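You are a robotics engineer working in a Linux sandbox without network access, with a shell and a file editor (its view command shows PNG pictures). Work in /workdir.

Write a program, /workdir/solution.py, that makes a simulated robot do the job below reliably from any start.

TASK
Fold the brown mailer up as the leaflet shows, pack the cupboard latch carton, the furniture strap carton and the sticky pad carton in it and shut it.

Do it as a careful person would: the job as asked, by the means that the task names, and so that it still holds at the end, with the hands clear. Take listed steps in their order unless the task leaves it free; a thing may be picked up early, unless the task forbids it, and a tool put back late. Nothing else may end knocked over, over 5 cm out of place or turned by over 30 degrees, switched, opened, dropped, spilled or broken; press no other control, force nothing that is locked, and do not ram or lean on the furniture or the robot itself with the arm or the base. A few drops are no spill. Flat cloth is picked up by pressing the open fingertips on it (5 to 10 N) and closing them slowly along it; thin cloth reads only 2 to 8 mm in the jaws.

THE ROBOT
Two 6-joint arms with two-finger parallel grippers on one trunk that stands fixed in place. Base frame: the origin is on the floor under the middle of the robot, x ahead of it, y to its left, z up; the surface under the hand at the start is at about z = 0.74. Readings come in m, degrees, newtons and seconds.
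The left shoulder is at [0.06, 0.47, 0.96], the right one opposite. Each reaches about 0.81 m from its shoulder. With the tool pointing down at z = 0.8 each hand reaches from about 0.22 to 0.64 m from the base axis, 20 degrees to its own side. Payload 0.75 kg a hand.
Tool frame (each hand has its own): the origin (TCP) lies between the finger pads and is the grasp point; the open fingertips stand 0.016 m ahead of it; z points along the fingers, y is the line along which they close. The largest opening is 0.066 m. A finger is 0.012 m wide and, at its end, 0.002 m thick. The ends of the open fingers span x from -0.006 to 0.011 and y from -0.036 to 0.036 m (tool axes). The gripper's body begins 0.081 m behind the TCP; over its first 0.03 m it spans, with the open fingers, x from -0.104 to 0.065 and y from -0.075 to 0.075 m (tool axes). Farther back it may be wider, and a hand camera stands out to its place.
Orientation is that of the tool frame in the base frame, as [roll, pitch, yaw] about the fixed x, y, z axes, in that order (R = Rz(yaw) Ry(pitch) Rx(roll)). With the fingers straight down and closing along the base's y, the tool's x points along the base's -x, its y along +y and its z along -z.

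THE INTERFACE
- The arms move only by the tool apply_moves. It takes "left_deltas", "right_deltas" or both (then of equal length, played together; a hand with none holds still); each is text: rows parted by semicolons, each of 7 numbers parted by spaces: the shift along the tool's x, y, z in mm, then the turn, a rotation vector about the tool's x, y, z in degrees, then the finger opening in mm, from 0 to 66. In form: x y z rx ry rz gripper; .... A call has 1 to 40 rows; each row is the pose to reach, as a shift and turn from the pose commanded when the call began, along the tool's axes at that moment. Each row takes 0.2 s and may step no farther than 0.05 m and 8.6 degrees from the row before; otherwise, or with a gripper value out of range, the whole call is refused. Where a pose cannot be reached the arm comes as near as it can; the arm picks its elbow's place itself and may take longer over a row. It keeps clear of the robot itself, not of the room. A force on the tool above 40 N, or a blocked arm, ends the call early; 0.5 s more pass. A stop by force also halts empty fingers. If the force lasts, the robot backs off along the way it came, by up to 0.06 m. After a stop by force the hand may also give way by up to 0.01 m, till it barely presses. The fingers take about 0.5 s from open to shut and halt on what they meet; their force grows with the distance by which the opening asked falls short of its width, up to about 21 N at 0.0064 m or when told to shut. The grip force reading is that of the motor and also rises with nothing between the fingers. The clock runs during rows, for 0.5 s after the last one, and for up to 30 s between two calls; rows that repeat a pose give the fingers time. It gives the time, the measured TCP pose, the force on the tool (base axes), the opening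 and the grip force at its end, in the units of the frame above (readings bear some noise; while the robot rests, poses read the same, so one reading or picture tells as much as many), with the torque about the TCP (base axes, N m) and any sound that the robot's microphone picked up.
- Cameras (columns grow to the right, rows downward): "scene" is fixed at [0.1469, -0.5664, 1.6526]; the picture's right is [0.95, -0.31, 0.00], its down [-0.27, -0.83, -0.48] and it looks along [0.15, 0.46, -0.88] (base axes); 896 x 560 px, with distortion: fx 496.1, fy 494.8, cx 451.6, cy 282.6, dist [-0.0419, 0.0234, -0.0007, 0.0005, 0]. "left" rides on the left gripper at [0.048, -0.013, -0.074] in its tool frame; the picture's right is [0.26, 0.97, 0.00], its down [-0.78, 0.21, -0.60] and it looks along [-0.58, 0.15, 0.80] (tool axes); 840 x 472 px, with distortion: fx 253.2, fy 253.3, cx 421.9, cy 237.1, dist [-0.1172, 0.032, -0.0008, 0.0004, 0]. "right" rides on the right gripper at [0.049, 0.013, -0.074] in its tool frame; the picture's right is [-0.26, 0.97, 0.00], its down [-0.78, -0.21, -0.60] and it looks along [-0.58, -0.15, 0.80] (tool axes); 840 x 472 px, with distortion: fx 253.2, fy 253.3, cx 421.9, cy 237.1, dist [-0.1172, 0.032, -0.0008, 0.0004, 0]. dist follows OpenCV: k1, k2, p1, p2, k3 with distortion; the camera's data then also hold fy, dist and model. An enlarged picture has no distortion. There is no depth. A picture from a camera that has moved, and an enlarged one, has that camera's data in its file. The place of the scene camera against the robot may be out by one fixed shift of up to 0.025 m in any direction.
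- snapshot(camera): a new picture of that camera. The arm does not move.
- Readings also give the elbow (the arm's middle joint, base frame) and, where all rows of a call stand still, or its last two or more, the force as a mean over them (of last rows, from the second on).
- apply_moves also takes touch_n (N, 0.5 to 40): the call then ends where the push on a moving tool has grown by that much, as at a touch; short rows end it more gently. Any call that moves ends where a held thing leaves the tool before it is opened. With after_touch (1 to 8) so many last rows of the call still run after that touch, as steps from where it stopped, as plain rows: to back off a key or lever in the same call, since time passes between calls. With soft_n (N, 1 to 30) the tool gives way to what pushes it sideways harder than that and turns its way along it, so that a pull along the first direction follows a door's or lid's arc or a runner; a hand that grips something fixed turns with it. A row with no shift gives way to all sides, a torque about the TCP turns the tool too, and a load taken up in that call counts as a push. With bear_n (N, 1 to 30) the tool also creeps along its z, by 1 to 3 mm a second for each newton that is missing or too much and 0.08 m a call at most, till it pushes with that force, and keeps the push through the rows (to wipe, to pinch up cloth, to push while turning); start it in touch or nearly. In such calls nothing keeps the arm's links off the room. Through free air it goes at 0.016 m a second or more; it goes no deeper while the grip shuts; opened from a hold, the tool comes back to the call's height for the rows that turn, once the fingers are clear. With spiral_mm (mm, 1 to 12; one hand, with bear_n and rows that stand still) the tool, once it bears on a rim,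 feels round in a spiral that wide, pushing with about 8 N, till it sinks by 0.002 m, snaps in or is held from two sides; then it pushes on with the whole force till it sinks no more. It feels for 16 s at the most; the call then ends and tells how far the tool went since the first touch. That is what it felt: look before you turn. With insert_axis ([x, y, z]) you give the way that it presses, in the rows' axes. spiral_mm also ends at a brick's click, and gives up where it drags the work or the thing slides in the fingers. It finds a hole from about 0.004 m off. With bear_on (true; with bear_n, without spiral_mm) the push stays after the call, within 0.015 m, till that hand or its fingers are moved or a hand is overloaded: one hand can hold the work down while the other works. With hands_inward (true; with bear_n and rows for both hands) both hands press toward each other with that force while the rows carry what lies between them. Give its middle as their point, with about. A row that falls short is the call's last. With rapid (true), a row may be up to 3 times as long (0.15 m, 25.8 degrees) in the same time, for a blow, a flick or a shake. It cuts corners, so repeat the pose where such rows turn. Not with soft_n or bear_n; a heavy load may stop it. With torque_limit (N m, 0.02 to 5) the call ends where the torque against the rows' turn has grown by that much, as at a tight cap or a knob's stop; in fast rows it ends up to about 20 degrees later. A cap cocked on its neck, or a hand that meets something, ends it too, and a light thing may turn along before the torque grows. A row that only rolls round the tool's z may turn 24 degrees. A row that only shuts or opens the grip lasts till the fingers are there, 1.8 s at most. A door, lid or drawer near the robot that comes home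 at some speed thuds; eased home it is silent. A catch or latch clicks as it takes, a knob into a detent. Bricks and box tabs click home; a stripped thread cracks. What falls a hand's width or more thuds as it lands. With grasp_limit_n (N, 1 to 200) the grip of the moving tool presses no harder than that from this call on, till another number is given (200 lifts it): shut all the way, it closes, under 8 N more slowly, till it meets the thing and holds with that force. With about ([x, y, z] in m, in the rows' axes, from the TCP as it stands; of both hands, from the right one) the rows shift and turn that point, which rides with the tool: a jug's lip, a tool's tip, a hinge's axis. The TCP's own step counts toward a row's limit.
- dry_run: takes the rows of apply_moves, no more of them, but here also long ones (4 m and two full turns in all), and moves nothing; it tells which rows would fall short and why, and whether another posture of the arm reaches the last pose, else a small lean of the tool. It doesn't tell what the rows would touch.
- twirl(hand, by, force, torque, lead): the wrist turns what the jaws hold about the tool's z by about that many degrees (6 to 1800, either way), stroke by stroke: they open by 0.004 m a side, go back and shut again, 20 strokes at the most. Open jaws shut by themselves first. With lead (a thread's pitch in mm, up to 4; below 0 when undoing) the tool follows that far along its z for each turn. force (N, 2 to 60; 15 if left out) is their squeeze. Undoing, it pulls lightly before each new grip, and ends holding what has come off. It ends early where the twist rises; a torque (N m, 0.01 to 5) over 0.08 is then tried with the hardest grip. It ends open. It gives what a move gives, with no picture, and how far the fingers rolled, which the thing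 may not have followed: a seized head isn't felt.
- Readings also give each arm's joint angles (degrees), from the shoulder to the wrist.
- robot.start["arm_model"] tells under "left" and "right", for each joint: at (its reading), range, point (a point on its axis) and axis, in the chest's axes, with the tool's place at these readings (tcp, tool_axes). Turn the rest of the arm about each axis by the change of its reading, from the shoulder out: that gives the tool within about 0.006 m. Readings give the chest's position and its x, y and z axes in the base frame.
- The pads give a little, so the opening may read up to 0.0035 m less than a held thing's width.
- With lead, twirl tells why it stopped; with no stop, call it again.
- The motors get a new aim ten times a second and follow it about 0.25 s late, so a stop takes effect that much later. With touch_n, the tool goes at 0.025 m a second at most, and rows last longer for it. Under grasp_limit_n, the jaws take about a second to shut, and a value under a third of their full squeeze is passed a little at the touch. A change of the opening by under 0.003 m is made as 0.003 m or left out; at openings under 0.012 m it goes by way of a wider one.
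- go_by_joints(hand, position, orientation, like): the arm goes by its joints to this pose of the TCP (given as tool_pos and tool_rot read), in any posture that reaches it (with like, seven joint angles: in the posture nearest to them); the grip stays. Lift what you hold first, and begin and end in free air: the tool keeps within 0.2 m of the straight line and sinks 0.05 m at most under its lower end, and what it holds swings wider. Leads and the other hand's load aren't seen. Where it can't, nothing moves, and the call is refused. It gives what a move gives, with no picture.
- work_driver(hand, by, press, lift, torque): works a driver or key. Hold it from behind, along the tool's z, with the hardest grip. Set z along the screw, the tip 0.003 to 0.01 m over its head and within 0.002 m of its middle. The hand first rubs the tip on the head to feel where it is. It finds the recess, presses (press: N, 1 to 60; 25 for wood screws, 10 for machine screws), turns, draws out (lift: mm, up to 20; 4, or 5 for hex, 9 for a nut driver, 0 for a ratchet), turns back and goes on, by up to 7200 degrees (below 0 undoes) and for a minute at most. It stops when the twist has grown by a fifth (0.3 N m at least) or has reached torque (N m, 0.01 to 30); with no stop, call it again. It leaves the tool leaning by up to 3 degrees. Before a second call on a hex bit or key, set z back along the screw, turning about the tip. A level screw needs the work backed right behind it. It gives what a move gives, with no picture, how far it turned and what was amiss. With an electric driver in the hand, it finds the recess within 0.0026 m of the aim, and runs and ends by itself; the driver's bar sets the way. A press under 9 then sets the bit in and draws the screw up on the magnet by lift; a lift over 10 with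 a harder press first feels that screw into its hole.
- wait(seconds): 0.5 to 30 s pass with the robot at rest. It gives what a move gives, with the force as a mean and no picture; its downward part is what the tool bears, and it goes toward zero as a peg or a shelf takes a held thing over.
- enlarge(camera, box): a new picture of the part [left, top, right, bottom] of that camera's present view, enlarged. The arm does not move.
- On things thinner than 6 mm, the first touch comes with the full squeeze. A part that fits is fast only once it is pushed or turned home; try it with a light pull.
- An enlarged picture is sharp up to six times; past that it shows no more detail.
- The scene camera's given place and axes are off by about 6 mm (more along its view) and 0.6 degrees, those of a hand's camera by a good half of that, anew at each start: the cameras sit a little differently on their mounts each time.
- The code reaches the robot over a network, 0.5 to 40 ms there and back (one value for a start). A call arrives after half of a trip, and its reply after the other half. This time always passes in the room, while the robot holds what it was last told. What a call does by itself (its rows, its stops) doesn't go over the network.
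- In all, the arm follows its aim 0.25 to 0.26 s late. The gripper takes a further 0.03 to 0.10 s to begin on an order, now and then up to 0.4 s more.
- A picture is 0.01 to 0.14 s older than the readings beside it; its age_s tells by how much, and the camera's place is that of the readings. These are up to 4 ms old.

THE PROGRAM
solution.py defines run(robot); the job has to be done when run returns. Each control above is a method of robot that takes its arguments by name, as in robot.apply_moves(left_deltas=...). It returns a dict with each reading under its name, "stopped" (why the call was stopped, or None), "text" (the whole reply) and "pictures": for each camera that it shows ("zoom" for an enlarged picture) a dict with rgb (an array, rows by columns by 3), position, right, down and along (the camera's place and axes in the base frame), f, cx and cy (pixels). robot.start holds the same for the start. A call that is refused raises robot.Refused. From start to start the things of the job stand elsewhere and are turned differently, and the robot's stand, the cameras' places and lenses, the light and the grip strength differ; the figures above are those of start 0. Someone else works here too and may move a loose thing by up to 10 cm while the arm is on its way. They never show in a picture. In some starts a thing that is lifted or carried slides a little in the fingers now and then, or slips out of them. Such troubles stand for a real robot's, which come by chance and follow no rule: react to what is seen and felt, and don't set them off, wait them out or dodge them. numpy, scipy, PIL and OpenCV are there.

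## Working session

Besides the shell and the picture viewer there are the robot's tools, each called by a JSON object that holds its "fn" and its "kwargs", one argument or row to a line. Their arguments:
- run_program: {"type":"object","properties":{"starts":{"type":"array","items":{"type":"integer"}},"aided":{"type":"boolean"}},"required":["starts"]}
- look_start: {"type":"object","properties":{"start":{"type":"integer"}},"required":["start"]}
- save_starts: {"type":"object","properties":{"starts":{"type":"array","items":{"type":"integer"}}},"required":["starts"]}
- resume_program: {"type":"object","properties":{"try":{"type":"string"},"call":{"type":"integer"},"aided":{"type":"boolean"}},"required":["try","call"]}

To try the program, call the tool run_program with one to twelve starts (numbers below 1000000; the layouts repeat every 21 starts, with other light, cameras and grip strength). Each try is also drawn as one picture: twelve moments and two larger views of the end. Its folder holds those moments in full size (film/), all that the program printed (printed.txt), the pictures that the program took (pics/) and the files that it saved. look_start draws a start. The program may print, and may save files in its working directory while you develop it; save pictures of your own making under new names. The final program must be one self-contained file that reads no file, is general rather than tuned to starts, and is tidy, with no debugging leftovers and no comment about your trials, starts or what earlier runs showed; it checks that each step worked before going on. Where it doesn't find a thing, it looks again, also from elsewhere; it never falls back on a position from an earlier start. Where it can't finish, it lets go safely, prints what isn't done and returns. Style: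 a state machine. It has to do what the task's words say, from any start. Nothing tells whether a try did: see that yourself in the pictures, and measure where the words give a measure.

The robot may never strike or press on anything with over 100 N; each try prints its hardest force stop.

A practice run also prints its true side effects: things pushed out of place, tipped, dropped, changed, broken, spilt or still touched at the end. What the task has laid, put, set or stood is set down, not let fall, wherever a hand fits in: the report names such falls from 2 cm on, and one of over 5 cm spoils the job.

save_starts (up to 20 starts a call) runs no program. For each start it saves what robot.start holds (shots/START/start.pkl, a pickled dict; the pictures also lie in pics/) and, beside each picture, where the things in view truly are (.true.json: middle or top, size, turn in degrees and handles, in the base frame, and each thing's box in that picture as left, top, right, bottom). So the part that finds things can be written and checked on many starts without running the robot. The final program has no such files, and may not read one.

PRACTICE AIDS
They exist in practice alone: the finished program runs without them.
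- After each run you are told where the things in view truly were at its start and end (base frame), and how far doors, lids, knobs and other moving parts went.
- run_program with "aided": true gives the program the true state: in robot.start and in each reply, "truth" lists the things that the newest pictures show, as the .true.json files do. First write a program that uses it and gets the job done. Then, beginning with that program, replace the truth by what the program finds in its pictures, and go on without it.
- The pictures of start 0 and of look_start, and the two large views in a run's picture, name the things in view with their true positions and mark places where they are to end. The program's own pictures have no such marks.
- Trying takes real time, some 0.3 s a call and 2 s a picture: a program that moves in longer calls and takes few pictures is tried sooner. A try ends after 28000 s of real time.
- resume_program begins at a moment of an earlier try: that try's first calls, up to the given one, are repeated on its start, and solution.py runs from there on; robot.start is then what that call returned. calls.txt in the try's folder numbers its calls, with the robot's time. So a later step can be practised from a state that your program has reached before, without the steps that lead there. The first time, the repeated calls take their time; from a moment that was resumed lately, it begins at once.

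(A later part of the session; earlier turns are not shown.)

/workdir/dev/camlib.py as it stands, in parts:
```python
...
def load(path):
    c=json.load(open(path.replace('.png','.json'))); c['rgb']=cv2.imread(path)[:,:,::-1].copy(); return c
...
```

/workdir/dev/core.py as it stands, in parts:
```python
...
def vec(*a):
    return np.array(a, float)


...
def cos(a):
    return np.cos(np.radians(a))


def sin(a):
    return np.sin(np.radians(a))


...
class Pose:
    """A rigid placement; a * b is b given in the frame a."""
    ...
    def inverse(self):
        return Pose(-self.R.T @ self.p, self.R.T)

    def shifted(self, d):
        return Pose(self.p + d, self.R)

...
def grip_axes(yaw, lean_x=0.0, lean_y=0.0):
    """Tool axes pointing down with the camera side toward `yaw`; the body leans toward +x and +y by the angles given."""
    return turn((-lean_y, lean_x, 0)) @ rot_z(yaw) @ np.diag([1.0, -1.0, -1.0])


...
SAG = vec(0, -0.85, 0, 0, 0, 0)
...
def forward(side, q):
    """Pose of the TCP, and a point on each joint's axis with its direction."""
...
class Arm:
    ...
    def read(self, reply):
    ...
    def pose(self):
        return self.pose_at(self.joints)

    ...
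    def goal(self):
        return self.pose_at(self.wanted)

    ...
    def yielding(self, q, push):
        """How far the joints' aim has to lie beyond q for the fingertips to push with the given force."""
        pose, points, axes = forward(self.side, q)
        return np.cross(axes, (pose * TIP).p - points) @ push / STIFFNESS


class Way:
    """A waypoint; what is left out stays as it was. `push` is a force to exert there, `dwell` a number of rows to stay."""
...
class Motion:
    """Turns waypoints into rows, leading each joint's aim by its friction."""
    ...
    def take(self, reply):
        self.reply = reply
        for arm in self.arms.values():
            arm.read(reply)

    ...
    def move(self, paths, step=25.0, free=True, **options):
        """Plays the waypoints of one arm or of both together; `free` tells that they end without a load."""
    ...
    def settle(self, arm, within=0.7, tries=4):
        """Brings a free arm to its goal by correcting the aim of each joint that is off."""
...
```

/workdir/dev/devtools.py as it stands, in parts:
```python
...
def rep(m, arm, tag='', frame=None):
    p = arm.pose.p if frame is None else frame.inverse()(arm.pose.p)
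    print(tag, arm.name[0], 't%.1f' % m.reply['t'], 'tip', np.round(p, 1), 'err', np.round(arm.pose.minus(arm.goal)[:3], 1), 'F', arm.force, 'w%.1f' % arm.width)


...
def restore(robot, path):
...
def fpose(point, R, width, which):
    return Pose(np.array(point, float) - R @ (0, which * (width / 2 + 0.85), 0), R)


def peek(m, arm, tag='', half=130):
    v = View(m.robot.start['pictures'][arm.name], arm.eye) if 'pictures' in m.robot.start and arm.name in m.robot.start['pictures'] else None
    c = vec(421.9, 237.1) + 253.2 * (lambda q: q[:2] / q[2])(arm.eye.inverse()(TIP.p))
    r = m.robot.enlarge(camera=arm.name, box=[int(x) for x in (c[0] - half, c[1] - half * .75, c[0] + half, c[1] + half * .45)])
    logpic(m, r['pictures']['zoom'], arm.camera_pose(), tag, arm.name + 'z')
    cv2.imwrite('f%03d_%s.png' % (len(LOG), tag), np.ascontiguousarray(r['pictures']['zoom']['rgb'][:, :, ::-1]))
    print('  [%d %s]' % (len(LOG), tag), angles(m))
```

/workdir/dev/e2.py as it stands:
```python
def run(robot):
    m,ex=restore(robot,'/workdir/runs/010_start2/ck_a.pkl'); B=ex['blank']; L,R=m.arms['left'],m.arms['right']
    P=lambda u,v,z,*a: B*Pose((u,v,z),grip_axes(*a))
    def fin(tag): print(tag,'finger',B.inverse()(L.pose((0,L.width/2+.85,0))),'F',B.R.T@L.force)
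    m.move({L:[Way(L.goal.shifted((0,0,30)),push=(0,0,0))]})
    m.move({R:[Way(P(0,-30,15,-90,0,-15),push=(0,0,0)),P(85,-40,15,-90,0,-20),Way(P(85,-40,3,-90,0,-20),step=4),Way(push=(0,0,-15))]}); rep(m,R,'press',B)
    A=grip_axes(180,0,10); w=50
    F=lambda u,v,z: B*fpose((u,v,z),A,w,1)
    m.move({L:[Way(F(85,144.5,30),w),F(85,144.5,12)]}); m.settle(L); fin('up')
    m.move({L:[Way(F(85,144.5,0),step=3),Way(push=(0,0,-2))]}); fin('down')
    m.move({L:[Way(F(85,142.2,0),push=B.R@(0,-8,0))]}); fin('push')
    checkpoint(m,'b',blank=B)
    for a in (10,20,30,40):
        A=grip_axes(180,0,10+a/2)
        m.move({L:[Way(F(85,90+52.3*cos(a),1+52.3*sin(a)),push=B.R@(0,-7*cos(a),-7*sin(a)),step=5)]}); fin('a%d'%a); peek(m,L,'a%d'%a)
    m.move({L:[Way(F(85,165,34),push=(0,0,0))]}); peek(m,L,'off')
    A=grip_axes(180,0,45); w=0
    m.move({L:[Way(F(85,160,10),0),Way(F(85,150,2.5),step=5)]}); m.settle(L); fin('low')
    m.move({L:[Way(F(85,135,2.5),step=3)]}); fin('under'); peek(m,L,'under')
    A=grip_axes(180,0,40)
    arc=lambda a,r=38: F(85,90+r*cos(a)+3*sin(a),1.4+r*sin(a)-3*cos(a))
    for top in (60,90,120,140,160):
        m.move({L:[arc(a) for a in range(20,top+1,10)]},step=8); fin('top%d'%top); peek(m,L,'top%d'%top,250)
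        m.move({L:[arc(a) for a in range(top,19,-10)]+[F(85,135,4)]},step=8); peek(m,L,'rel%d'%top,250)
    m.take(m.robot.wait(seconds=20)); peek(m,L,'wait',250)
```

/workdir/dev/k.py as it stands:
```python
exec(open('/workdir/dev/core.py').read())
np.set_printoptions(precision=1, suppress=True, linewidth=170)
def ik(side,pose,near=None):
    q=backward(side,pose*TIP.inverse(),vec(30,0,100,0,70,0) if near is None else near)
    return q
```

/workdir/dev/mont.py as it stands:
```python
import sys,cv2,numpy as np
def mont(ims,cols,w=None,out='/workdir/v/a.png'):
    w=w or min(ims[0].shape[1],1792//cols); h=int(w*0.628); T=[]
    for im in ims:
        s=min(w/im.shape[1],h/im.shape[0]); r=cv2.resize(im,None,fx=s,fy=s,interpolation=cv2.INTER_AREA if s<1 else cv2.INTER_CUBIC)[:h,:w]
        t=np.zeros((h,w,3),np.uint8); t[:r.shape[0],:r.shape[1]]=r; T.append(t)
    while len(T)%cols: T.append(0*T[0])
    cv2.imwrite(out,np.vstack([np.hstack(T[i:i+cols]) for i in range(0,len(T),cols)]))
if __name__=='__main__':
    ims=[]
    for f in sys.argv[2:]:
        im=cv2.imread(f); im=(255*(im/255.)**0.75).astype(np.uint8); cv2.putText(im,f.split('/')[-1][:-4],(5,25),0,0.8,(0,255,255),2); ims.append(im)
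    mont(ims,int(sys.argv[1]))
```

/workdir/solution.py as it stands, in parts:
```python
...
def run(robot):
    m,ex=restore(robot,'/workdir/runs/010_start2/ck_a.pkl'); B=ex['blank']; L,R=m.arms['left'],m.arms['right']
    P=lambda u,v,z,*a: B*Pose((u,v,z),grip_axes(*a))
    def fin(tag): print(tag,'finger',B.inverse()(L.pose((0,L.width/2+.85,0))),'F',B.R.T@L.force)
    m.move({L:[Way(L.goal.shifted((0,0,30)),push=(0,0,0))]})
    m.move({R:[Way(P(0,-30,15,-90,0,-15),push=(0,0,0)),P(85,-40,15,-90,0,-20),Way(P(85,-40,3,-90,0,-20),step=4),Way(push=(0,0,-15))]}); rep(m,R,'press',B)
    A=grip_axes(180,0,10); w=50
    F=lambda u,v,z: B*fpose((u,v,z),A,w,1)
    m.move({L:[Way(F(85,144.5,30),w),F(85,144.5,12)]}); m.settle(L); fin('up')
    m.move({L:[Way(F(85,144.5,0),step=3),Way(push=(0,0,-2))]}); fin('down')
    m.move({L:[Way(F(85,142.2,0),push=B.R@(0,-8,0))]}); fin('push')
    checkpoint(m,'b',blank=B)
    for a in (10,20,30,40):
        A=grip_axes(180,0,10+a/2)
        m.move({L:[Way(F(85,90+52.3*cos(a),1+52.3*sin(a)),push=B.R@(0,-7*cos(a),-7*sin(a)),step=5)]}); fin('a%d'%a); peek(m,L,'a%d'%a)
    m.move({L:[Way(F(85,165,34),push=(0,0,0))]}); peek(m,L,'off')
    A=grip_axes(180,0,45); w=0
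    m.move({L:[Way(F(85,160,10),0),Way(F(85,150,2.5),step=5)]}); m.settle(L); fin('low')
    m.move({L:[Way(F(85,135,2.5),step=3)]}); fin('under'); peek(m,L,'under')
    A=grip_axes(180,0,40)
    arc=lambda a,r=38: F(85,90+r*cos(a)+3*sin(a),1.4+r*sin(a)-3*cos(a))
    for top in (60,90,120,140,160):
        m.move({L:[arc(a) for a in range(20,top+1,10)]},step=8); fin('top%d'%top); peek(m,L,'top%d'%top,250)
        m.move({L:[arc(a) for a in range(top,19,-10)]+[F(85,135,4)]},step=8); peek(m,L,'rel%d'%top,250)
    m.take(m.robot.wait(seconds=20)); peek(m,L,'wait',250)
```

{"fn": "resume_program", "kwargs": {
  "try": "010_start2",
  "call": 110,
  "aided": true
}}

```text
start 2: the program ran to its end; ended at 185 s after 49 calls; force stops 0; side effects: mailer back is still touched; mailer left back ear is still touched; picture: runs/013_start2/film.png
truly, at the start (base frame, m): brown mailer middle [0.323, -0.035, 0.741], turned -109.0 degrees; cupboard latch carton middle [0.394, 0.347, 0.748], turned -29.0 degrees; brown mailer inside top [0.327, -0.036, 0.743], turned -109.0 degrees; furniture strap carton middle [0.433, -0.279, 0.748], turned 149.0 degrees; sticky pad carton middle [0.417, -0.375, 0.748], turned 26.0 degrees; brown mailer left front ear middle [0.275, 0.103, 0.741], turned to -0.0 degrees (shut 90.0, open 0.0); brown mailer left outer wall middle [0.364, 0.087, 0.741], turned to -0.0 degrees (shut 90.0, open 0.0); brown mailer front wall middle [0.237, -0.006, 0.741], turned to 0.0 degrees (shut 90.0, open 0.0); brown mailer left wall top middle [0.376, 0.123, 0.741], turned to 0.0 degrees (shut 90.0, open 0.0); brown mailer left inner wall middle [0.388, 0.158, 0.741], turned to 0.0 degrees (shut 90.0, open 0.0); brown mailer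 right inner wall middle [0.258, -0.227, 0.741], turned to 0.0 degrees (shut 90.0, open 0.0); brown mailer right wall top middle [0.27, -0.192, 0.741], turned to 0.0 degrees (shut 90.0, open 0.0); brown mailer right back ear middle [0.371, -0.172, 0.741], turned to 0.0 degrees (shut 90.0, open 0.0); brown mailer right outer wall middle [0.282, -0.156, 0.741], turned to -0.0 degrees (shut 90.0, open 0.0); brown mailer left back ear middle [0.445, 0.046, 0.741], turned to 0.0 degrees (shut 90.0, open 0.0); brown mailer right lid wing middle [0.459, -0.194, 0.741], turned to 0.0 degrees (shut 90.0, open 0.0)
truly, at the end (base frame, m): brown mailer middle [0.322, -0.036, 0.742], turned -109.0 degrees; cupboard latch carton middle [0.394, 0.347, 0.748], turned -29.0 degrees; brown mailer inside top [0.326, -0.037, 0.743], turned -109.0 degrees; furniture strap carton middle [0.433, -0.279, 0.748], turned 149.0 degrees; sticky pad carton middle [0.417, -0.375, 0.748], turned 26.0 degrees; brown mailer left back ear middle [0.444, 0.045, 0.741], turned to -0.0 degrees (shut 90.0, open 0.0); brown mailer back wall middle [0.409, -0.065, 0.741], turned to -0.0 degrees (shut 90.0, open 0.0); brown mailer right back ear middle [0.37, -0.173, 0.742], turned to 0.0 degrees (shut 90.0, open 0.0); brown mailer left outer wall middle [0.363, 0.086, 0.742], turned to -0.0 degrees (shut 90.0, open 0.0); brown mailer left wall top middle [0.375, 0.122, 0.742], turned to -0.0 degrees (shut 90.0, open 0.0); brown mailer left lid wing middle [0.527, 0.009, 0.742], turned to 0.0 degrees (shut 90.0, open 0.0); brown mailer lid middle [0.493, -0.093, 0.741], turned to 0.0 degrees (shut 90.0, open 0.0); brown mailer left inner wall middle [0.387, 0.157, 0.742], turned to -0.0 degrees (shut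 90.0, open 0.0); brown mailer right lid wing middle [0.459, -0.195, 0.742], turned to 0.0 degrees (shut 90.0, open 0.0); brown mailer right outer wall middle [0.281, -0.157, 0.742], turned to 0.0 degrees (shut 90.0, open 0.0); brown mailer right wall top middle [0.269, -0.193, 0.742], turned to -0.0 degrees (shut 90.0, open 0.0)
truly, parts that move: brown mailer left front ear turns from 90 (shut) to 0 (open) degrees: -0 at the start, -0 to -0 on the way, 0 at the end; brown mailer left outer wall turns from 90 (shut) to 0 (open) degrees: -0 at the start, -0 to -0 on the way, -0 at the end; brown mailer front wall turns from 90 (shut) to 0 (open) degrees: 0 at the start, 0 to 0 on the way, 0 at the end; brown mailer left wall top turns from 90 (shut) to 0 (open) degrees: 0 at the start, 0 to 0 on the way, -0 at the end; brown mailer left inner wall turns from 90 (shut) to 0 (open) degrees: 0 at the start, 0 to 0 on the way, -0 at the end; brown mailer right inner wall turns from 90 (shut) to 0 (open) degrees: 0 at the start, 0 to 0 on the way, 0 at the end; brown mailer right wall top turns from 90 (shut) to 0 (open) degrees: 0 at the start, 0 to 0 on the way, -0 at the end; brown mailer right back ear turns from 90 (shut) to 0 (open) degrees: 0 at the start, 0 to 0 on the way, 0 at the end
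press r t114.1 tip [ 86.6 -39.5   3.4] err [ 1.7 -0.1  0.4] F [ 0.3 -0.1 18.7] w30.1
up finger [ 84.82 144.76  12.34] F [ 2.05 -0.8  -2.4 ]
down finger [ 86.31 143.01   0.49] F [-7.83  3.    2.9 ]
push finger [ 82.65 124.29   5.19] F [ 1.8  -0.36  0.2 ]
CHECKPOINT b call 120
a10 finger [ 82.41 129.45  11.4 ] F [ 9.03 -3.14 -3.3 ]
  [1 a10]  | base [0.322, -0.036, 0.742] -19.0 tilt 0
a20 finger [ 81.02 129.11  18.31] F [ 8.62 -3.17 -4.  ]
  [2 a20]  | base [0.322, -0.036, 0.742] -19.0 tilt 0
a30 finger [ 80.75 126.65  23.94] F [ 9.28 -3.26 -2.5 ]
  [3 a30]  | base [0.322, -0.036, 0.742] -19.0 tilt 0
a40 finger [ 79.94 124.93  28.8 ] F [ 7.77 -2.5  -3.5 ]
  [4 a40]  | base [0.322, -0.036, 0.742] -19.0 tilt 0
  [5 off]  | base [0.322, -0.036, 0.742] -19.0 tilt 0
low finger [ 84.85 149.66   2.31] F [ 1.9  -0.01 -3.4 ]
under finger [ 85.95 133.45   4.9 ] F [-5.18  1.03  3.5 ]
  [6 under]  | base [0.322, -0.036, 0.742] -19.0 tilt 0
top60 finger [ 83.08 112.98  30.62] F [ 1.2  0.5 -3.6]
  [7 top60]  | base [0.322, -0.036, 0.742] -19.0 tilt 0
  [8 rel60]  | base [0.322, -0.036, 0.742] -19.0 tilt 0
top90 finger [84.71 93.18 37.08] F [-4.32  1.95  1.  ]
  [9 top90]  | base [0.322, -0.036, 0.742] -19.0 tilt 0
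  [10 rel90]  | base [0.322, -0.036, 0.742] -19.0 tilt 0
top120 finger [84.37 73.62 35.5 ] F [-5.87  2.17  1.9 ]
  [11 top120]  | base [0.322, -0.036, 0.742] -19.0 tilt 0
  [12 rel120]  | base [0.322, -0.036, 0.742] -19.0 tilt 0
top140 finger [86.07 61.83 29.49] F [-5.71  2.65  2.  ]
  [13 top140]  | base [0.322, -0.036, 0.742] -19.0 tilt 0
  [14 rel140]  | base [0.322, -0.036, 0.742] -19.0 tilt 0
top160 finger [85.55 55.57 16.99] F [-4.83  2.2   2.7 ]
  [15 top160]  | base [0.322, -0.036, 0.742] -19.0 tilt 0
  [16 rel160]  | base [0.322, -0.036, 0.742] -19.0 tilt 0
  [17 wait]  | base [0.322, -0.036, 0.742] -19.0 tilt 0
```

```bash
cd /workdir/dev; python3 - <<'EOF'
s=open('e2.py').read()
s=s.replace("""m.move({L:[Way(F(85,144.5,0),step=3),Way(push=(0,0,-2))]}); fin('down')
    m.move({L:[Way(F(85,142.2,0),push=B.R@(0,-8,0))]}); fin('push')""","""m.move({L:[Way(F(85,144.5,0),step=3),Way(push=(0,0,-3))]}); fin('down'); peek(m,L,'down')
    for f in (3,6,9,12):
        m.move({L:[Way(F(85,142.2,0),push=B.R@(0,-f,-3))]}); fin('push%d'%f)
    peek(m,L,'push')""")
s=s.replace("-7*cos(a),-7*sin(a)","-8*cos(a),-8*sin(a)")
open('e2.py','w').write(s)
EOF
cat core.py vision0.py devtools.py e2.py > ../solution.py
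```

```text
(no output)
```

{"fn": "resume_program", "kwargs": {
  "try": "010_start2",
  "call": 110,
  "aided": true
}}

```text
start 2: the program ran to its end; ended at 187 s after 54 calls; force stops 0; side effects: mailer back is still touched; mailer left back ear is still touched; picture: runs/014_start2/film.png
truly, at the start (base frame, m): brown mailer middle [0.323, -0.035, 0.741], turned -109.0 degrees; cupboard latch carton middle [0.394, 0.347, 0.748], turned -29.0 degrees; brown mailer inside top [0.327, -0.036, 0.743], turned -109.0 degrees; furniture strap carton middle [0.433, -0.279, 0.748], turned 149.0 degrees; sticky pad carton middle [0.417, -0.375, 0.748], turned 26.0 degrees; brown mailer left front ear middle [0.275, 0.103, 0.741], turned to -0.0 degrees (shut 90.0, open 0.0); brown mailer left outer wall middle [0.364, 0.087, 0.741], turned to -0.0 degrees (shut 90.0, open 0.0); brown mailer front wall middle [0.237, -0.006, 0.741], turned to 0.0 degrees (shut 90.0, open 0.0); brown mailer left wall top middle [0.376, 0.123, 0.741], turned to 0.0 degrees (shut 90.0, open 0.0); brown mailer left inner wall middle [0.388, 0.158, 0.741], turned to 0.0 degrees (shut 90.0, open 0.0); brown mailer right inner wall middle [0.258, -0.227, 0.741], turned to 0.0 degrees (shut 90.0, open 0.0); brown mailer right wall top middle [0.27, -0.192, 0.741], turned to 0.0 degrees (shut 90.0, open 0.0); brown mailer right back ear middle [0.371, -0.172, 0.741], turned to 0.0 degrees (shut 90.0, open 0.0); brown mailer right outer wall middle [0.282, -0.156, 0.741], turned to -0.0 degrees (shut 90.0, open 0.0); brown mailer left back ear middle [0.445, 0.046, 0.741], turned to 0.0 degrees (shut 90.0, open 0.0); brown mailer right lid wing middle [0.459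, -0.194, 0.741], turned to 0.0 degrees (shut 90.0, open 0.0)
truly, at the end (base frame, m): brown mailer middle [0.322, -0.036, 0.742], turned -109.0 degrees; cupboard latch carton middle [0.394, 0.347, 0.748], turned -29.0 degrees; brown mailer inside top [0.326, -0.037, 0.743], turned -109.0 degrees; furniture strap carton middle [0.433, -0.279, 0.748], turned 149.0 degrees; sticky pad carton middle [0.417, -0.375, 0.748], turned 26.0 degrees; brown mailer left back ear middle [0.444, 0.045, 0.741], turned to -0.0 degrees (shut 90.0, open 0.0); brown mailer back wall middle [0.409, -0.065, 0.741], turned to -0.0 degrees (shut 90.0, open 0.0); brown mailer right back ear middle [0.37, -0.173, 0.742], turned to 0.0 degrees (shut 90.0, open 0.0); brown mailer left wall top middle [0.375, 0.122, 0.742], turned to -0.0 degrees (shut 90.0, open 0.0); brown mailer left outer wall middle [0.363, 0.086, 0.742], turned to -0.0 degrees (shut 90.0, open 0.0); brown mailer left lid wing middle [0.527, 0.009, 0.742], turned to 0.0 degrees (shut 90.0, open 0.0); brown mailer lid middle [0.493, -0.093, 0.741], turned to 0.0 degrees (shut 90.0, open 0.0); brown mailer left inner wall middle [0.387, 0.157, 0.742], turned to 0.0 degrees (shut 90.0, open 0.0); brown mailer right lid wing middle [0.459, -0.195, 0.742], turned to 0.0 degrees (shut 90.0, open 0.0); brown mailer right outer wall middle [0.281, -0.157, 0.742], turned to 0.0 degrees (shut 90.0, open 0.0); brown mailer right wall top middle [0.269, -0.193, 0.742], turned to -0.0 degrees (shut 90.0, open 0.0)
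truly, parts that move: brown mailer left front ear turns from 90 (shut) to 0 (open) degrees: -0 at the start, -0 to -0 on the way, 0 at the end; brown mailer left outer wall turns from 90 (shut) to 0 (open) degrees: -0 at the start, -0 to -0 on the way, -0 at the end; brown mailer front wall turns from 90 (shut) to 0 (open) degrees: 0 at the start, 0 to 0 on the way, 0 at the end; brown mailer left wall top turns from 90 (shut) to 0 (open) degrees: 0 at the start, 0 to 0 on the way, -0 at the end; brown mailer left inner wall turns from 90 (shut) to 0 (open) degrees: 0 at the start, 0 to 0 on the way, 0 at the end; brown mailer right inner wall turns from 90 (shut) to 0 (open) degrees: 0 at the start, 0 to 0 on the way, 0 at the end; brown mailer right wall top turns from 90 (shut) to 0 (open) degrees: 0 at the start, 0 to 0 on the way, -0 at the end; brown mailer right back ear turns from 90 (shut) to 0 (open) degrees: 0 at the start, 0 to 0 on the way, 0 at the end
press r t114.0 tip [ 86.1 -39.8   3.4] err [ 1.1 -0.1  0.4] F [-1.1 -1.9 19.3] w29.8
up finger [ 84.4  144.39  10.97] F [ 8.39 -4.4  -3.4 ]
down finger [ 82.8  145.84  -0.45] F [-6.06  2.11  3.5 ]
  [1 down]  | base [0.322, -0.036, 0.742] -19.0 tilt 0
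push3 finger [ 83.1  141.24   1.  ] F [-6.59  4.99  1.1 ]
push6 finger [ 84.51 141.     2.35] F [-7.19  5.85  1.6 ]
push9 finger [ 86.09 141.17   2.11] F [0.05 5.6  1.6 ]
push12 finger [ 78.06 121.06   4.5 ] F [-6.66  2.02  1.4 ]
  [2 push]  | base [0.322, -0.036, 0.742] -19.0 tilt 0
CHECKPOINT b call 125
a10 finger [ 80.55 129.4   10.95] F [ 8.43 -3.54 -3.4 ]
  [3 a10]  | base [0.322, -0.036, 0.742] -19.0 tilt 0
a20 finger [ 79.91 128.12  17.6 ] F [ 8.49 -3.42 -3.6 ]
  [4 a20]  | base [0.322, -0.036, 0.742] -19.0 tilt 0
a30 finger [ 78.96 126.83  24.42] F [ 7.89 -3.19 -3.2 ]
  [5 a30]  | base [0.322, -0.036, 0.742] -19.0 tilt 0
a40 finger [ 77.85 124.52  28.89] F [ 5.4 -1.7 -3.9]
  [6 a40]  | base [0.322, -0.036, 0.742] -19.0 tilt 0
  [7 off]  | base [0.322, -0.036, 0.742] -19.0 tilt 0
low finger [ 84.83 150.09   3.32] F [-4.67  1.41  2.6 ]
under finger [ 87.55 140.69   2.55] F [-7.16  4.17  4.7 ]
  [8 under]  | base [0.322, -0.036, 0.742] -19.0 tilt 0
top60 finger [ 83.71 111.38  29.46] F [ 1.48 -0.99 -2.9 ]
  [9 top60]  | base [0.322, -0.036, 0.742] -19.0 tilt 0
  [10 rel60]  | base [0.322, -0.036, 0.742] -19.0 tilt 0
top90 finger [84.12 92.93 37.2 ] F [-4.77  1.7   2.1 ]
  [11 top90]  | base [0.322, -0.036, 0.742] -19.0 tilt 0
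  [12 rel90]  | base [0.322, -0.036, 0.742] -19.0 tilt 0
top120 finger [85.29 74.06 35.47] F [-5.9   2.59  1.3 ]
  [13 top120]  | base [0.322, -0.036, 0.742] -19.0 tilt 0
  [14 rel120]  | base [0.322, -0.036, 0.742] -19.0 tilt 0
top140 finger [84.49 63.13 28.51] F [-5.81  1.98  3.  ]
  [15 top140]  | base [0.322, -0.036, 0.742] -19.0 tilt 0
  [16 rel140]  | base [0.322, -0.036, 0.742] -19.0 tilt 0
top160 finger [83.37 55.63 17.14] F [-5.05  3.5   2.3 ]
  [17 top160]  | base [0.322, -0.036, 0.742] -19.0 tilt 0
  [18 rel160]  | base [0.322, -0.036, 0.742] -19.0 tilt 0
  [19 wait]  | base [0.322, -0.036, 0.742] -19.0 tilt 0
```

```bash
cd /workdir/dev; python3 - <<'EOF'
s=open('devtools.py').read()
s+='''

SERVO = []
_send = Motion.send
def send(self, aims, **o):
    try: _send(self, aims, **o)
    finally:
        for a in aims:
            SERVO.append(dict(side=a.side, aim=a.aim.copy(), q=a.joints.copy(), wanted=a.wanted.copy(), F=a.force.copy(), T=np.array(self.reply[a.name + '_ft_torque']), push=self.push[a.name].copy(), t=self.reply['t'], stopped=self.reply['stopped']))
        pickle.dump(SERVO, open('servo.pkl', 'wb'))
Motion.send = send
'''
open('devtools.py','w').write(s)
EOF
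cat > e2.py <<'EOF'
def run(robot):
    m,ex=restore(robot,'/workdir/runs/010_start2/ck_a.pkl'); B=ex['blank']; L,R=m.arms['left'],m.arms['right']
    P=lambda u,v,z,*a: B*Pose((u,v,z),grip_axes(*a))
    def fin(tag): print(tag,'finger',B.inverse()(L.pose((0,L.width/2+.85,0))),'F',B.R.T@L.force)
    m.move({L:[Way(L.goal.shifted((0,0,30)),push=(0,0,0))]})
    m.move({R:[Way(P(0,-30,15,-90,0,-15),push=(0,0,0)),P(85,-40,15,-90,0,-20),Way(P(85,-40,3,-90,0,-20),step=4),Way(push=(0,0,-15))]}); rep(m,R,'press',B)
    w=50
    F=lambda u,v,z: B*fpose((u,v,z),A,w,1)
    for f,d in ((6,6),(5,4),(8,8)):
        A=grip_axes(180,0,8)
        m.move({L:[Way(F(85,143.5,30),w,push=(0,0,0)),F(85,143.5,12)]}); m.settle(L); fin('up')
        m.move({L:[Way(F(85,143.5,0),step=3),Way(push=(0,0,-d))]}); fin('down')
        m.move({L:[Way(F(85,142.2,0),push=B.R@(0,-f,-d))]}); fin('push%d'%f); peek(m,L,'push',80)
        a=12
        m.move({L:[Way(F(85,90+52.3*cos(a),1+52.3*sin(a)),push=B.R@(0,-f*cos(a),-f*sin(a)),step=4)]}); fin('a%d'%a); peek(m,L,'a%d'%a,80)
        if m.robot.truth['left back ear']['now']>4: break
    else: return
    for a in (20,30,40):
        A=grip_axes(180,0,8+a/2)
        m.move({L:[Way(F(85,90+52.3*cos(a),1+52.3*sin(a)),push=B.R@(0,-f*cos(a),-f*sin(a)),step=5)]}); fin('a%d'%a); peek(m,L,'a%d'%a)
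    m.move({L:[Way(F(85,165,34),push=(0,0,0))]}); peek(m,L,'off')
    if m.robot.truth['left back ear']['now']<4: return
    A=grip_axes(180,0,45); w=0
    m.move({L:[Way(F(85,160,10),0),Way(F(85,150,2.5),step=5)]}); m.settle(L); fin('low')
    m.move({L:[Way(F(85,135,2.5),step=3)]}); fin('under'); peek(m,L,'under')
    A=grip_axes(180,0,40)
    arc=lambda a,r=38: F(85,90+r*cos(a)+3*sin(a),1.4+r*sin(a)-3*cos(a))
    for top in (60,90,120,140,160):
        m.move({L:[arc(a) for a in range(20,top+1,10)]},step=8); fin('top%d'%top); peek(m,L,'top%d'%top,250)
        m.move({L:[arc(a) for a in range(top,19,-10)]+[F(85,135,4)]},step=8); peek(m,L,'rel%d'%top,250)
    m.take(m.robot.wait(seconds=20)); peek(m,L,'wait',250)
EOF
cat core.py vision0.py devtools.py e2.py > ../solution.py
```

```text
(no output)
```

{"fn": "resume_program", "kwargs": {
  "try": "010_start2",
  "call": 110,
  "aided": true
}}

```text
start 2: the program ran to its end; ended at 127 s after 20 calls; force stops 0; side effects: mailer back is still touched; picture: runs/015_start2/film.png
truly, at the start (base frame, m): brown mailer middle [0.323, -0.035, 0.741], turned -109.0 degrees; cupboard latch carton middle [0.394, 0.347, 0.748], turned -29.0 degrees; brown mailer inside top [0.327, -0.036, 0.743], turned -109.0 degrees; furniture strap carton middle [0.433, -0.279, 0.748], turned 149.0 degrees; sticky pad carton middle [0.417, -0.375, 0.748], turned 26.0 degrees; brown mailer left front ear middle [0.275, 0.103, 0.741], turned to -0.0 degrees (shut 90.0, open 0.0); brown mailer left outer wall middle [0.364, 0.087, 0.741], turned to -0.0 degrees (shut 90.0, open 0.0); brown mailer front wall middle [0.237, -0.006, 0.741], turned to 0.0 degrees (shut 90.0, open 0.0); brown mailer left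 wall top middle [0.376, 0.123, 0.741], turned to 0.0 degrees (shut 90.0, open 0.0); brown mailer left inner wall middle [0.388, 0.158, 0.741], turned to 0.0 degrees (shut 90.0, open 0.0); brown mailer right inner wall middle [0.258, -0.227, 0.741], turned to 0.0 degrees (shut 90.0, open 0.0); brown mailer right wall top middle [0.27, -0.192, 0.741], turned to 0.0 degrees (shut 90.0, open 0.0); brown mailer right back ear middle [0.371, -0.172, 0.741], turned to 0.0 degrees (shut 90.0, open 0.0); brown mailer right outer wall middle [0.282, -0.156, 0.741], turned to -0.0 degrees (shut 90.0, open 0.0); brown mailer left back ear middle [0.445, 0.046, 0.741], turned to 0.0 degrees (shut 90.0, open 0.0); brown mailer right lid wing middle [0.459, -0.194, 0.741], turned to 0.0 degrees (shut 90.0, open 0.0)
truly, at the end (base frame, m): brown mailer middle [0.322, -0.036, 0.742], turned -109.0 degrees; cupboard latch carton middle [0.394, 0.347, 0.748], turned -29.0 degrees; brown mailer inside top [0.326, -0.037, 0.743], turned -109.0 degrees; furniture strap carton middle [0.433, -0.279, 0.748], turned 149.0 degrees; sticky pad carton middle [0.417, -0.375, 0.748], turned 26.0 degrees; brown mailer back wall middle [0.408, -0.065, 0.741], turned to -0.0 degrees (shut 90.0, open 0.0); brown mailer left back ear middle [0.444, 0.045, 0.742], turned to 0.0 degrees (shut 90.0, open 0.0); brown mailer right back ear middle [0.37, -0.173, 0.742], turned to 0.0 degrees (shut 90.0, open 0.0); brown mailer lid middle [0.493, -0.093, 0.741], turned to 0.0 degrees (shut 90.0, open 0.0); brown mailer left wall top middle [0.375, 0.121, 0.742], turned to -0.0 degrees (shut 90.0, open 0.0); brown mailer left outer wall middle [0.363, 0.086, 0.742], turned to -0.0 degrees (shut 90.0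, open 0.0); brown mailer left lid wing middle [0.527, 0.009, 0.742], turned to 0.0 degrees (shut 90.0, open 0.0); brown mailer right lid wing middle [0.459, -0.195, 0.742], turned to 0.0 degrees (shut 90.0, open 0.0); brown mailer left inner wall middle [0.387, 0.157, 0.742], turned to -0.0 degrees (shut 90.0, open 0.0); brown mailer right outer wall middle [0.281, -0.157, 0.742], turned to 0.0 degrees (shut 90.0, open 0.0); brown mailer right wall top middle [0.269, -0.193, 0.742], turned to -0.0 degrees (shut 90.0, open 0.0)
truly, parts that move: brown mailer left front ear turns from 90 (shut) to 0 (open) degrees: -0 at the start, -0 to -0 on the way, 0 at the end; brown mailer left outer wall turns from 90 (shut) to 0 (open) degrees: -0 at the start, -0 to -0 on the way, -0 at the end; brown mailer front wall turns from 90 (shut) to 0 (open) degrees: 0 at the start, 0 to 0 on the way, 0 at the end; brown mailer left wall top turns from 90 (shut) to 0 (open) degrees: 0 at the start, 0 to 0 on the way, -0 at the end; brown mailer left inner wall turns from 90 (shut) to 0 (open) degrees: 0 at the start, 0 to 0 on the way, -0 at the end; brown mailer right inner wall turns from 90 (shut) to 0 (open) degrees: 0 at the start, 0 to 0 on the way, 0 at the end; brown mailer right wall top turns from 90 (shut) to 0 (open) degrees: 0 at the start, 0 to 0 on the way, -0 at the end; brown mailer right back ear turns from 90 (shut) to 0 (open) degrees: 0 at the start, 0 to 0 on the way, 0 at the end
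press r t114.0 tip [ 86.1 -39.8   3.4] err [ 1.1 -0.1  0.4] F [-1.1 -1.9 19.3] w29.8
up finger [ 85.91 142.    12.63] F [-0.09  0.28 -3.1 ]
down finger [ 84.42 141.87  -0.65] F [-2.05  2.06  8.1 ]
push6 finger [ 84.32 141.5   -0.66] F [-6.17  6.29  6.3 ]
  [1 push]  | base [0.322, -0.036, 0.742] -19.0 tilt 0
a12 finger [ 83.88 140.87   7.91] F [ 1.3  1.8 -4. ]
  [2 a12] lbe=8 | base [0.322, -0.036, 0.742] -19.0 tilt 0
a20 finger [ 80.45 131.84  15.61] F [ 6.6  -1.83 -3.4 ]
  [3 a20]  | base [0.322, -0.036, 0.742] -19.0 tilt 0
a30 finger [ 79.35 128.3   22.33] F [ 3.6  -1.03 -2.  ]
  [4 a30]  | base [0.322, -0.036, 0.742] -19.0 tilt 0
a40 finger [ 78.63 125.48  27.41] F [ 8.21 -2.56 -2.  ]
  [5 a40]  | base [0.322, -0.036, 0.742] -19.0 tilt 0
  [6 off]  | base [0.322, -0.036, 0.742] -19.0 tilt 0
```

```bash
cd /workdir/dev; python3 - <<'EOF'
exec(open('/workdir/dev/k.py').read())
np.set_printoptions(precision=2, suppress=True, linewidth=170)
import pickle
S=pickle.load(open('/workdir/runs/015_start2/servo.pkl','rb'))
for s in S:
    pose,pts,ax=forward(s['side'],s['q'])
    tau=np.cross(ax,pose.p-pts)@s['F']/1000+ax@s['T']
    print(s['side'],'push',s['push'],'aim-q-sag',s['aim']-s['q']-SAG,'tau',-tau)
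EOF
cd /workdir/runs/015_start2; python3 /workdir/dev/mont.py 2 f001* f002*
```

```text
1 push [0. 0. 0.] aim-q-sag [-0.01 -0.59  0.43  0.15  0.22 -0.18] tau [ 0.17 -0.17  1.48 -0.43  0.97 -0.02]
-1 push [  0.   0. -15.] aim-q-sag [ 0.05  2.18  0.91 -0.72 -0.09  0.46] tau [ 0.18  8.93  4.15 -0.21  0.43  0.09]
1 push [0. 0. 0.] aim-q-sag [ 0.04  0.68 -0.22 -0.03 -0.38 -0.04] tau [-0.18  0.13 -1.48  0.03 -1.4   0.01]
1 push [0. 0. 0.] aim-q-sag [ 0.06 -0.77  0.2  -0.14 -0.16  0.1 ] tau [ 0.25 -1.54 -1.17  0.17 -0.28 -0.02]
1 push [0. 0. 0.] aim-q-sag [ 0.22 -0.79  0.53 -0.11 -0.21  0.25] tau [ 0.47 -0.45  1.14  0.04  1.16 -0.01]
1 push [0. 0. 0.] aim-q-sag [ 0.15 -0.77  0.11 -0.1  -0.19  0.07] tau [ 0.37 -0.06  1.28  0.    1.09  0.01]
1 push [0. 0. 0.] aim-q-sag [-0.06 -0.74 -0.12  0.21 -0.12 -0.35] tau [ 0.18 -1.72 -0.89  0.1   0.01 -0.04]
1 push [ 0.  0. -6.] aim-q-sag [-0.07  1.33  0.3  -0.14 -0.14 -0.05] tau [ 0.5   4.04  1.44  0.04 -0.41 -0.04]
1 push [-1.87 -5.7  -6.  ] aim-q-sag [ 0.89  1.1   0.16  0.73 -0.4  -0.2 ] tau [ 1.37  2.02 -0.78  0.67 -1.42  0.04]
1 push [-1.83 -5.58 -1.25] aim-q-sag [ 0.99 -1.44  0.06  0.55 -0.41 -0.38] tau [ 1.28 -2.1  -0.94  0.55  0.19  0.01]
1 push [-1.76 -5.36 -2.05] aim-q-sag [-0.13 -1.03  0.49  0.49 -0.28 -0.37] tau [ 0.9  -0.81  1.1   0.22  1.25  0.07]
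1 push [-1.62 -4.94 -3.  ] aim-q-sag [-0.3  -0.88  0.24  0.43  0.07 -0.39] tau [ 0.52 -0.49  0.62  0.12  0.77  0.03]
1 push [-1.44 -4.37 -3.86] aim-q-sag [-0.24 -1.    0.36  0.42 -0.15 -0.34] tau [ 0.95  0.12  2.   -0.12  1.51  0.07]
1 push [0. 0. 0.] aim-q-sag [-0.17 -1.08  0.61  0.15 -0.06 -0.42] tau [ 1.16 -0.73  1.4  -0.03  1.49 -0.02]
```

View /workdir/v/a.png

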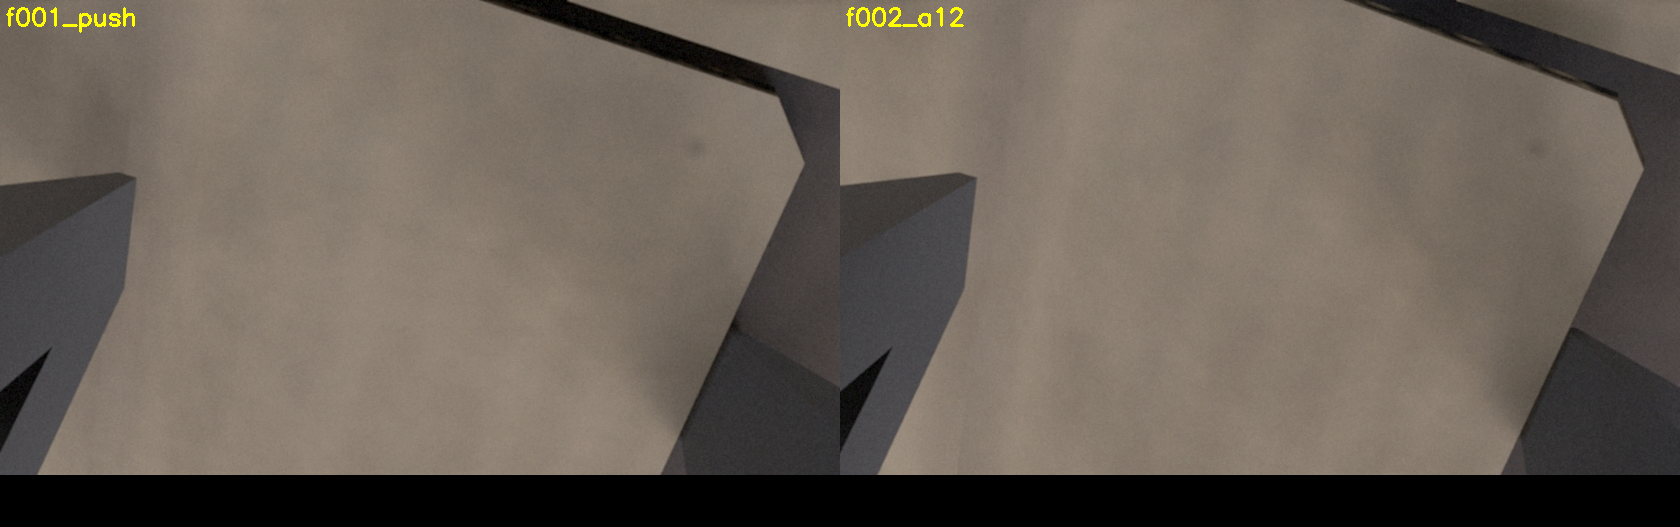

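```bash
cd /workdir/dev; cat > e2.py <<'EOF'
def run(robot):
    m,ex=restore(robot,'/workdir/runs/010_start2/ck_a.pkl'); B=ex['blank']; L,R=m.arms['left'],m.arms['right']
    rng=np.random.default_rng(0)
    m.move({L:[Way(L.goal.shifted((0,0,40)),push=(0,0,0))]},free=False)
    m.move({R:[Way(push=(0,0,-20))]},free=False)
    a0={A:A.aim.copy() for A in (L,R)}
    q0=L.joints.copy()
    SERVO.clear()
    for k in range(50):
        ra=a0[R]+R.yielding(R.joints,np.r_[rng.uniform(-6,6,2),rng.uniform(-6,6)])+rng.uniform(-.25,.25,6)*[1,1,1,2,1,2]
        la=a0[L]+vec(.5,1.6,1.0,.6,.6,.6)*np.sin(2*np.pi*k/vec(13,25,17,11,19,15))
        m.send({R:[(ra,30)]*4,L:[(la,30)]*4})
EOF
cat core.py vision0.py devtools.py e2.py > ../solution.py
```

```text
(no output)
```

{"fn": "resume_program", "kwargs": {
  "try": "010_start2",
  "call": 110
}}

```text
start 2: the program ran to its end; ended at 179 s after 52 calls; force stops 0; side effects: mailer is still touched; picture: runs/016_start2/film.png
truly, at the start (base frame, m): brown mailer middle [0.323, -0.035, 0.741], turned -109.0 degrees; cupboard latch carton middle [0.394, 0.347, 0.748], turned -29.0 degrees; brown mailer inside top [0.327, -0.036, 0.743], turned -109.0 degrees; furniture strap carton middle [0.433, -0.279, 0.748], turned 149.0 degrees; sticky pad carton middle [0.417, -0.375, 0.748], turned 26.0 degrees; brown mailer left front ear middle [0.275, 0.103, 0.741], turned to -0.0 degrees (shut 90.0, open 0.0); brown mailer left outer wall middle [0.364, 0.087, 0.741], turned to -0.0 degrees (shut 90.0, open 0.0); brown mailer front wall middle [0.237, -0.006, 0.741], turned to 0.0 degrees (shut 90.0, open 0.0); brown mailer left wall top middle [0.376, 0.123, 0.741], turned to 0.0 degrees (shut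 90.0, open 0.0); brown mailer left inner wall middle [0.388, 0.158, 0.741], turned to 0.0 degrees (shut 90.0, open 0.0); brown mailer right inner wall middle [0.258, -0.227, 0.741], turned to 0.0 degrees (shut 90.0, open 0.0); brown mailer right wall top middle [0.27, -0.192, 0.741], turned to 0.0 degrees (shut 90.0, open 0.0); brown mailer right back ear middle [0.371, -0.172, 0.741], turned to 0.0 degrees (shut 90.0, open 0.0); brown mailer right outer wall middle [0.282, -0.156, 0.741], turned to -0.0 degrees (shut 90.0, open 0.0); brown mailer left back ear middle [0.445, 0.046, 0.741], turned to 0.0 degrees (shut 90.0, open 0.0); brown mailer right lid wing middle [0.459, -0.194, 0.741], turned to 0.0 degrees (shut 90.0, open 0.0)
truly, at the end (base frame, m): brown mailer middle [0.323, -0.035, 0.741], turned -109.0 degrees; cupboard latch carton middle [0.394, 0.347, 0.748], turned -29.0 degrees; brown mailer inside top [0.327, -0.036, 0.743], turned -109.0 degrees; furniture strap carton middle [0.433, -0.279, 0.748], turned 149.0 degrees; sticky pad carton middle [0.417, -0.375, 0.748], turned 26.0 degrees; brown mailer left inner wall middle [0.388, 0.158, 0.741], turned to 0.0 degrees (shut 90.0, open 0.0); brown mailer front wall middle [0.237, -0.006, 0.741], turned to 0.0 degrees (shut 90.0, open 0.0); brown mailer right outer wall middle [0.282, -0.156, 0.741], turned to 0.0 degrees (shut 90.0, open 0.0); brown mailer back wall middle [0.409, -0.064, 0.741], turned to 0.0 degrees (shut 90.0, open 0.0); brown mailer left wall top middle [0.376, 0.123, 0.741], turned to -0.0 degrees (shut 90.0, open 0.0); brown mailer right front ear middle [0.201, -0.115, 0.741], turned to 0.0 degrees (shut 90.0, open 0.0); brown mailer right back ear middle [0.371, -0.172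, 0.741], turned to 0.0 degrees (shut 90.0, open 0.0); brown mailer right wall top middle [0.27, -0.192, 0.741], turned to -0.0 degrees (shut 90.0, open 0.0); brown mailer left outer wall middle [0.364, 0.087, 0.741], turned to 0.0 degrees (shut 90.0, open 0.0); brown mailer left back ear middle [0.445, 0.046, 0.741], turned to 0.0 degrees (shut 90.0, open 0.0); brown mailer right inner wall middle [0.258, -0.227, 0.741], turned to -0.0 degrees (shut 90.0, open 0.0)
truly, parts that move: brown mailer left front ear turns from 90 (shut) to 0 (open) degrees: -0 at the start, -0 to -0 on the way, -0 at the end; brown mailer left outer wall turns from 90 (shut) to 0 (open) degrees: -0 at the start, -0 to -0 on the way, 0 at the end; brown mailer front wall turns from 90 (shut) to 0 (open) degrees: 0 at the start, 0 to 0 on the way, 0 at the end; brown mailer left wall top turns from 90 (shut) to 0 (open) degrees: 0 at the start, 0 to 0 on the way, -0 at the end; brown mailer left inner wall turns from 90 (shut) to 0 (open) degrees: 0 at the start, 0 to 0 on the way, 0 at the end; brown mailer right inner wall turns from 90 (shut) to 0 (open) degrees: 0 at the start, 0 to 0 on the way, -0 at the end; brown mailer right wall top turns from 90 (shut) to 0 (open) degrees: 0 at the start, 0 to 0 on the way, -0 at the end; brown mailer right back ear turns from 90 (shut) to 0 (open) degrees: 0 at the start, 0 to 0 on the way, 0 at the end
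```

```bash
cd /workdir/dev; cat > plot.py <<'EOF'
import numpy as np,cv2
def plots(P,cols=3,W=560,H=330,out='/workdir/v/a.png'):
    T=[]
    for title,series in P:
        im=np.full((H,W,3),255,np.uint8)
        xs=np.concatenate([np.asarray(s[0],float) for s in series]); ys=np.concatenate([np.asarray(s[1],float) for s in series])
        x0,x1,y0,y1=xs.min(),xs.max()+1e-9,ys.min(),ys.max()+1e-9
        f=lambda x,y:(int(50+(x-x0)/(x1-x0)*(W-70)),int(H-25-(y-y0)/(y1-y0)*(H-50)))
        for k in range(5):
            x=x0+(x1-x0)*k/4;y=y0+(y1-y0)*k/4
            cv2.line(im,f(x,y0),f(x,y1),(220,220,220));cv2.line(im,f(x0,y),f(x1,y),(220,220,220))
            cv2.putText(im,'%.3g'%x,(f(x,y0)[0]-15,H-8),0,.4,(0,0,0));cv2.putText(im,'%.3g'%y,(2,f(x0,y)[1]),0,.4,(0,0,0))
        for s,c in zip(series,[(200,0,0),(0,0,220),(0,150,0),(0,150,200),(150,0,150),(80,80,80)]*3):
            p=[f(x,y) for x,y in zip(s[0],s[1])]
            for a in p: cv2.circle(im,a,2,c,-1)
            if len(s)<3:
                for a,b in zip(p,p[1:]): cv2.line(im,a,b,c,1,cv2.LINE_AA)
        cv2.putText(im,title,(60,15),0,.5,(0,0,0)); T.append(im)
    while len(T)%cols: T.append(T[0]*0)
    cv2.imwrite(out,np.vstack([np.hstack(T[i:i+cols]) for i in range(0,len(T),cols)]))
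EOF
python3 - <<'EOF'
exec(open('/workdir/dev/k.py').read())
from plot import plots
np.set_printoptions(precision=2, suppress=True, linewidth=170)
import pickle
S=pickle.load(open('/workdir/runs/016_start2/servo.pkl','rb'))
P=[]
D={}
for side in (1,-1):
    E=[];T=[];Q=[]
    for s in S:
        if s['side']!=side: continue
        pose,pts,ax=forward(s['side'],s['q'])
        T.append(-(np.cross(ax,pose.p-pts)@s['F']/1000+ax@s['T'])); E.append(s['aim']-s['q']-SAG);Q.append(s['q'])
    E,T,Q=map(np.array,(E,T,Q)); D[side]=(E,T,Q)
    for j in range(6):
        p=np.polyfit(E[:,j],T[:,j],1); print(side,j,p,np.std(T[:,j]-np.polyval(p,E[:,j])).round(3))
for j in range(6): P.append(('tau vs err %d'%j,[(D[s][0][:,j],D[s][1][:,j]) for s in (1,-1)]))
E,T,Q=D[1]
for j in range(6): P.append(('q vs aim %d'%j,[(E[:,j]+Q[:,j]-Q[0,j],Q[:,j]-Q[0,j])]))
plots(P,W=500,H=260)
EOF
```

```text
1 0 [0.12 0.08] 0.413
1 1 [ 1.01 -0.48] 0.335
1 2 [2.34 0.14] 0.609
1 3 [0.18 0.08] 0.175
1 4 [1.69 0.22] 0.436
1 5 [0.01 0.01] 0.038
-1 0 [ 1.27 -0.08] 0.312
-1 1 [ 4.84 -1.8 ] 1.164
-1 2 [4.59 0.57] 0.961
-1 3 [0.48 0.02] 0.186
-1 4 [2.01 0.48] 0.491
-1 5 [ 0.15 -0.06] 0.059
```

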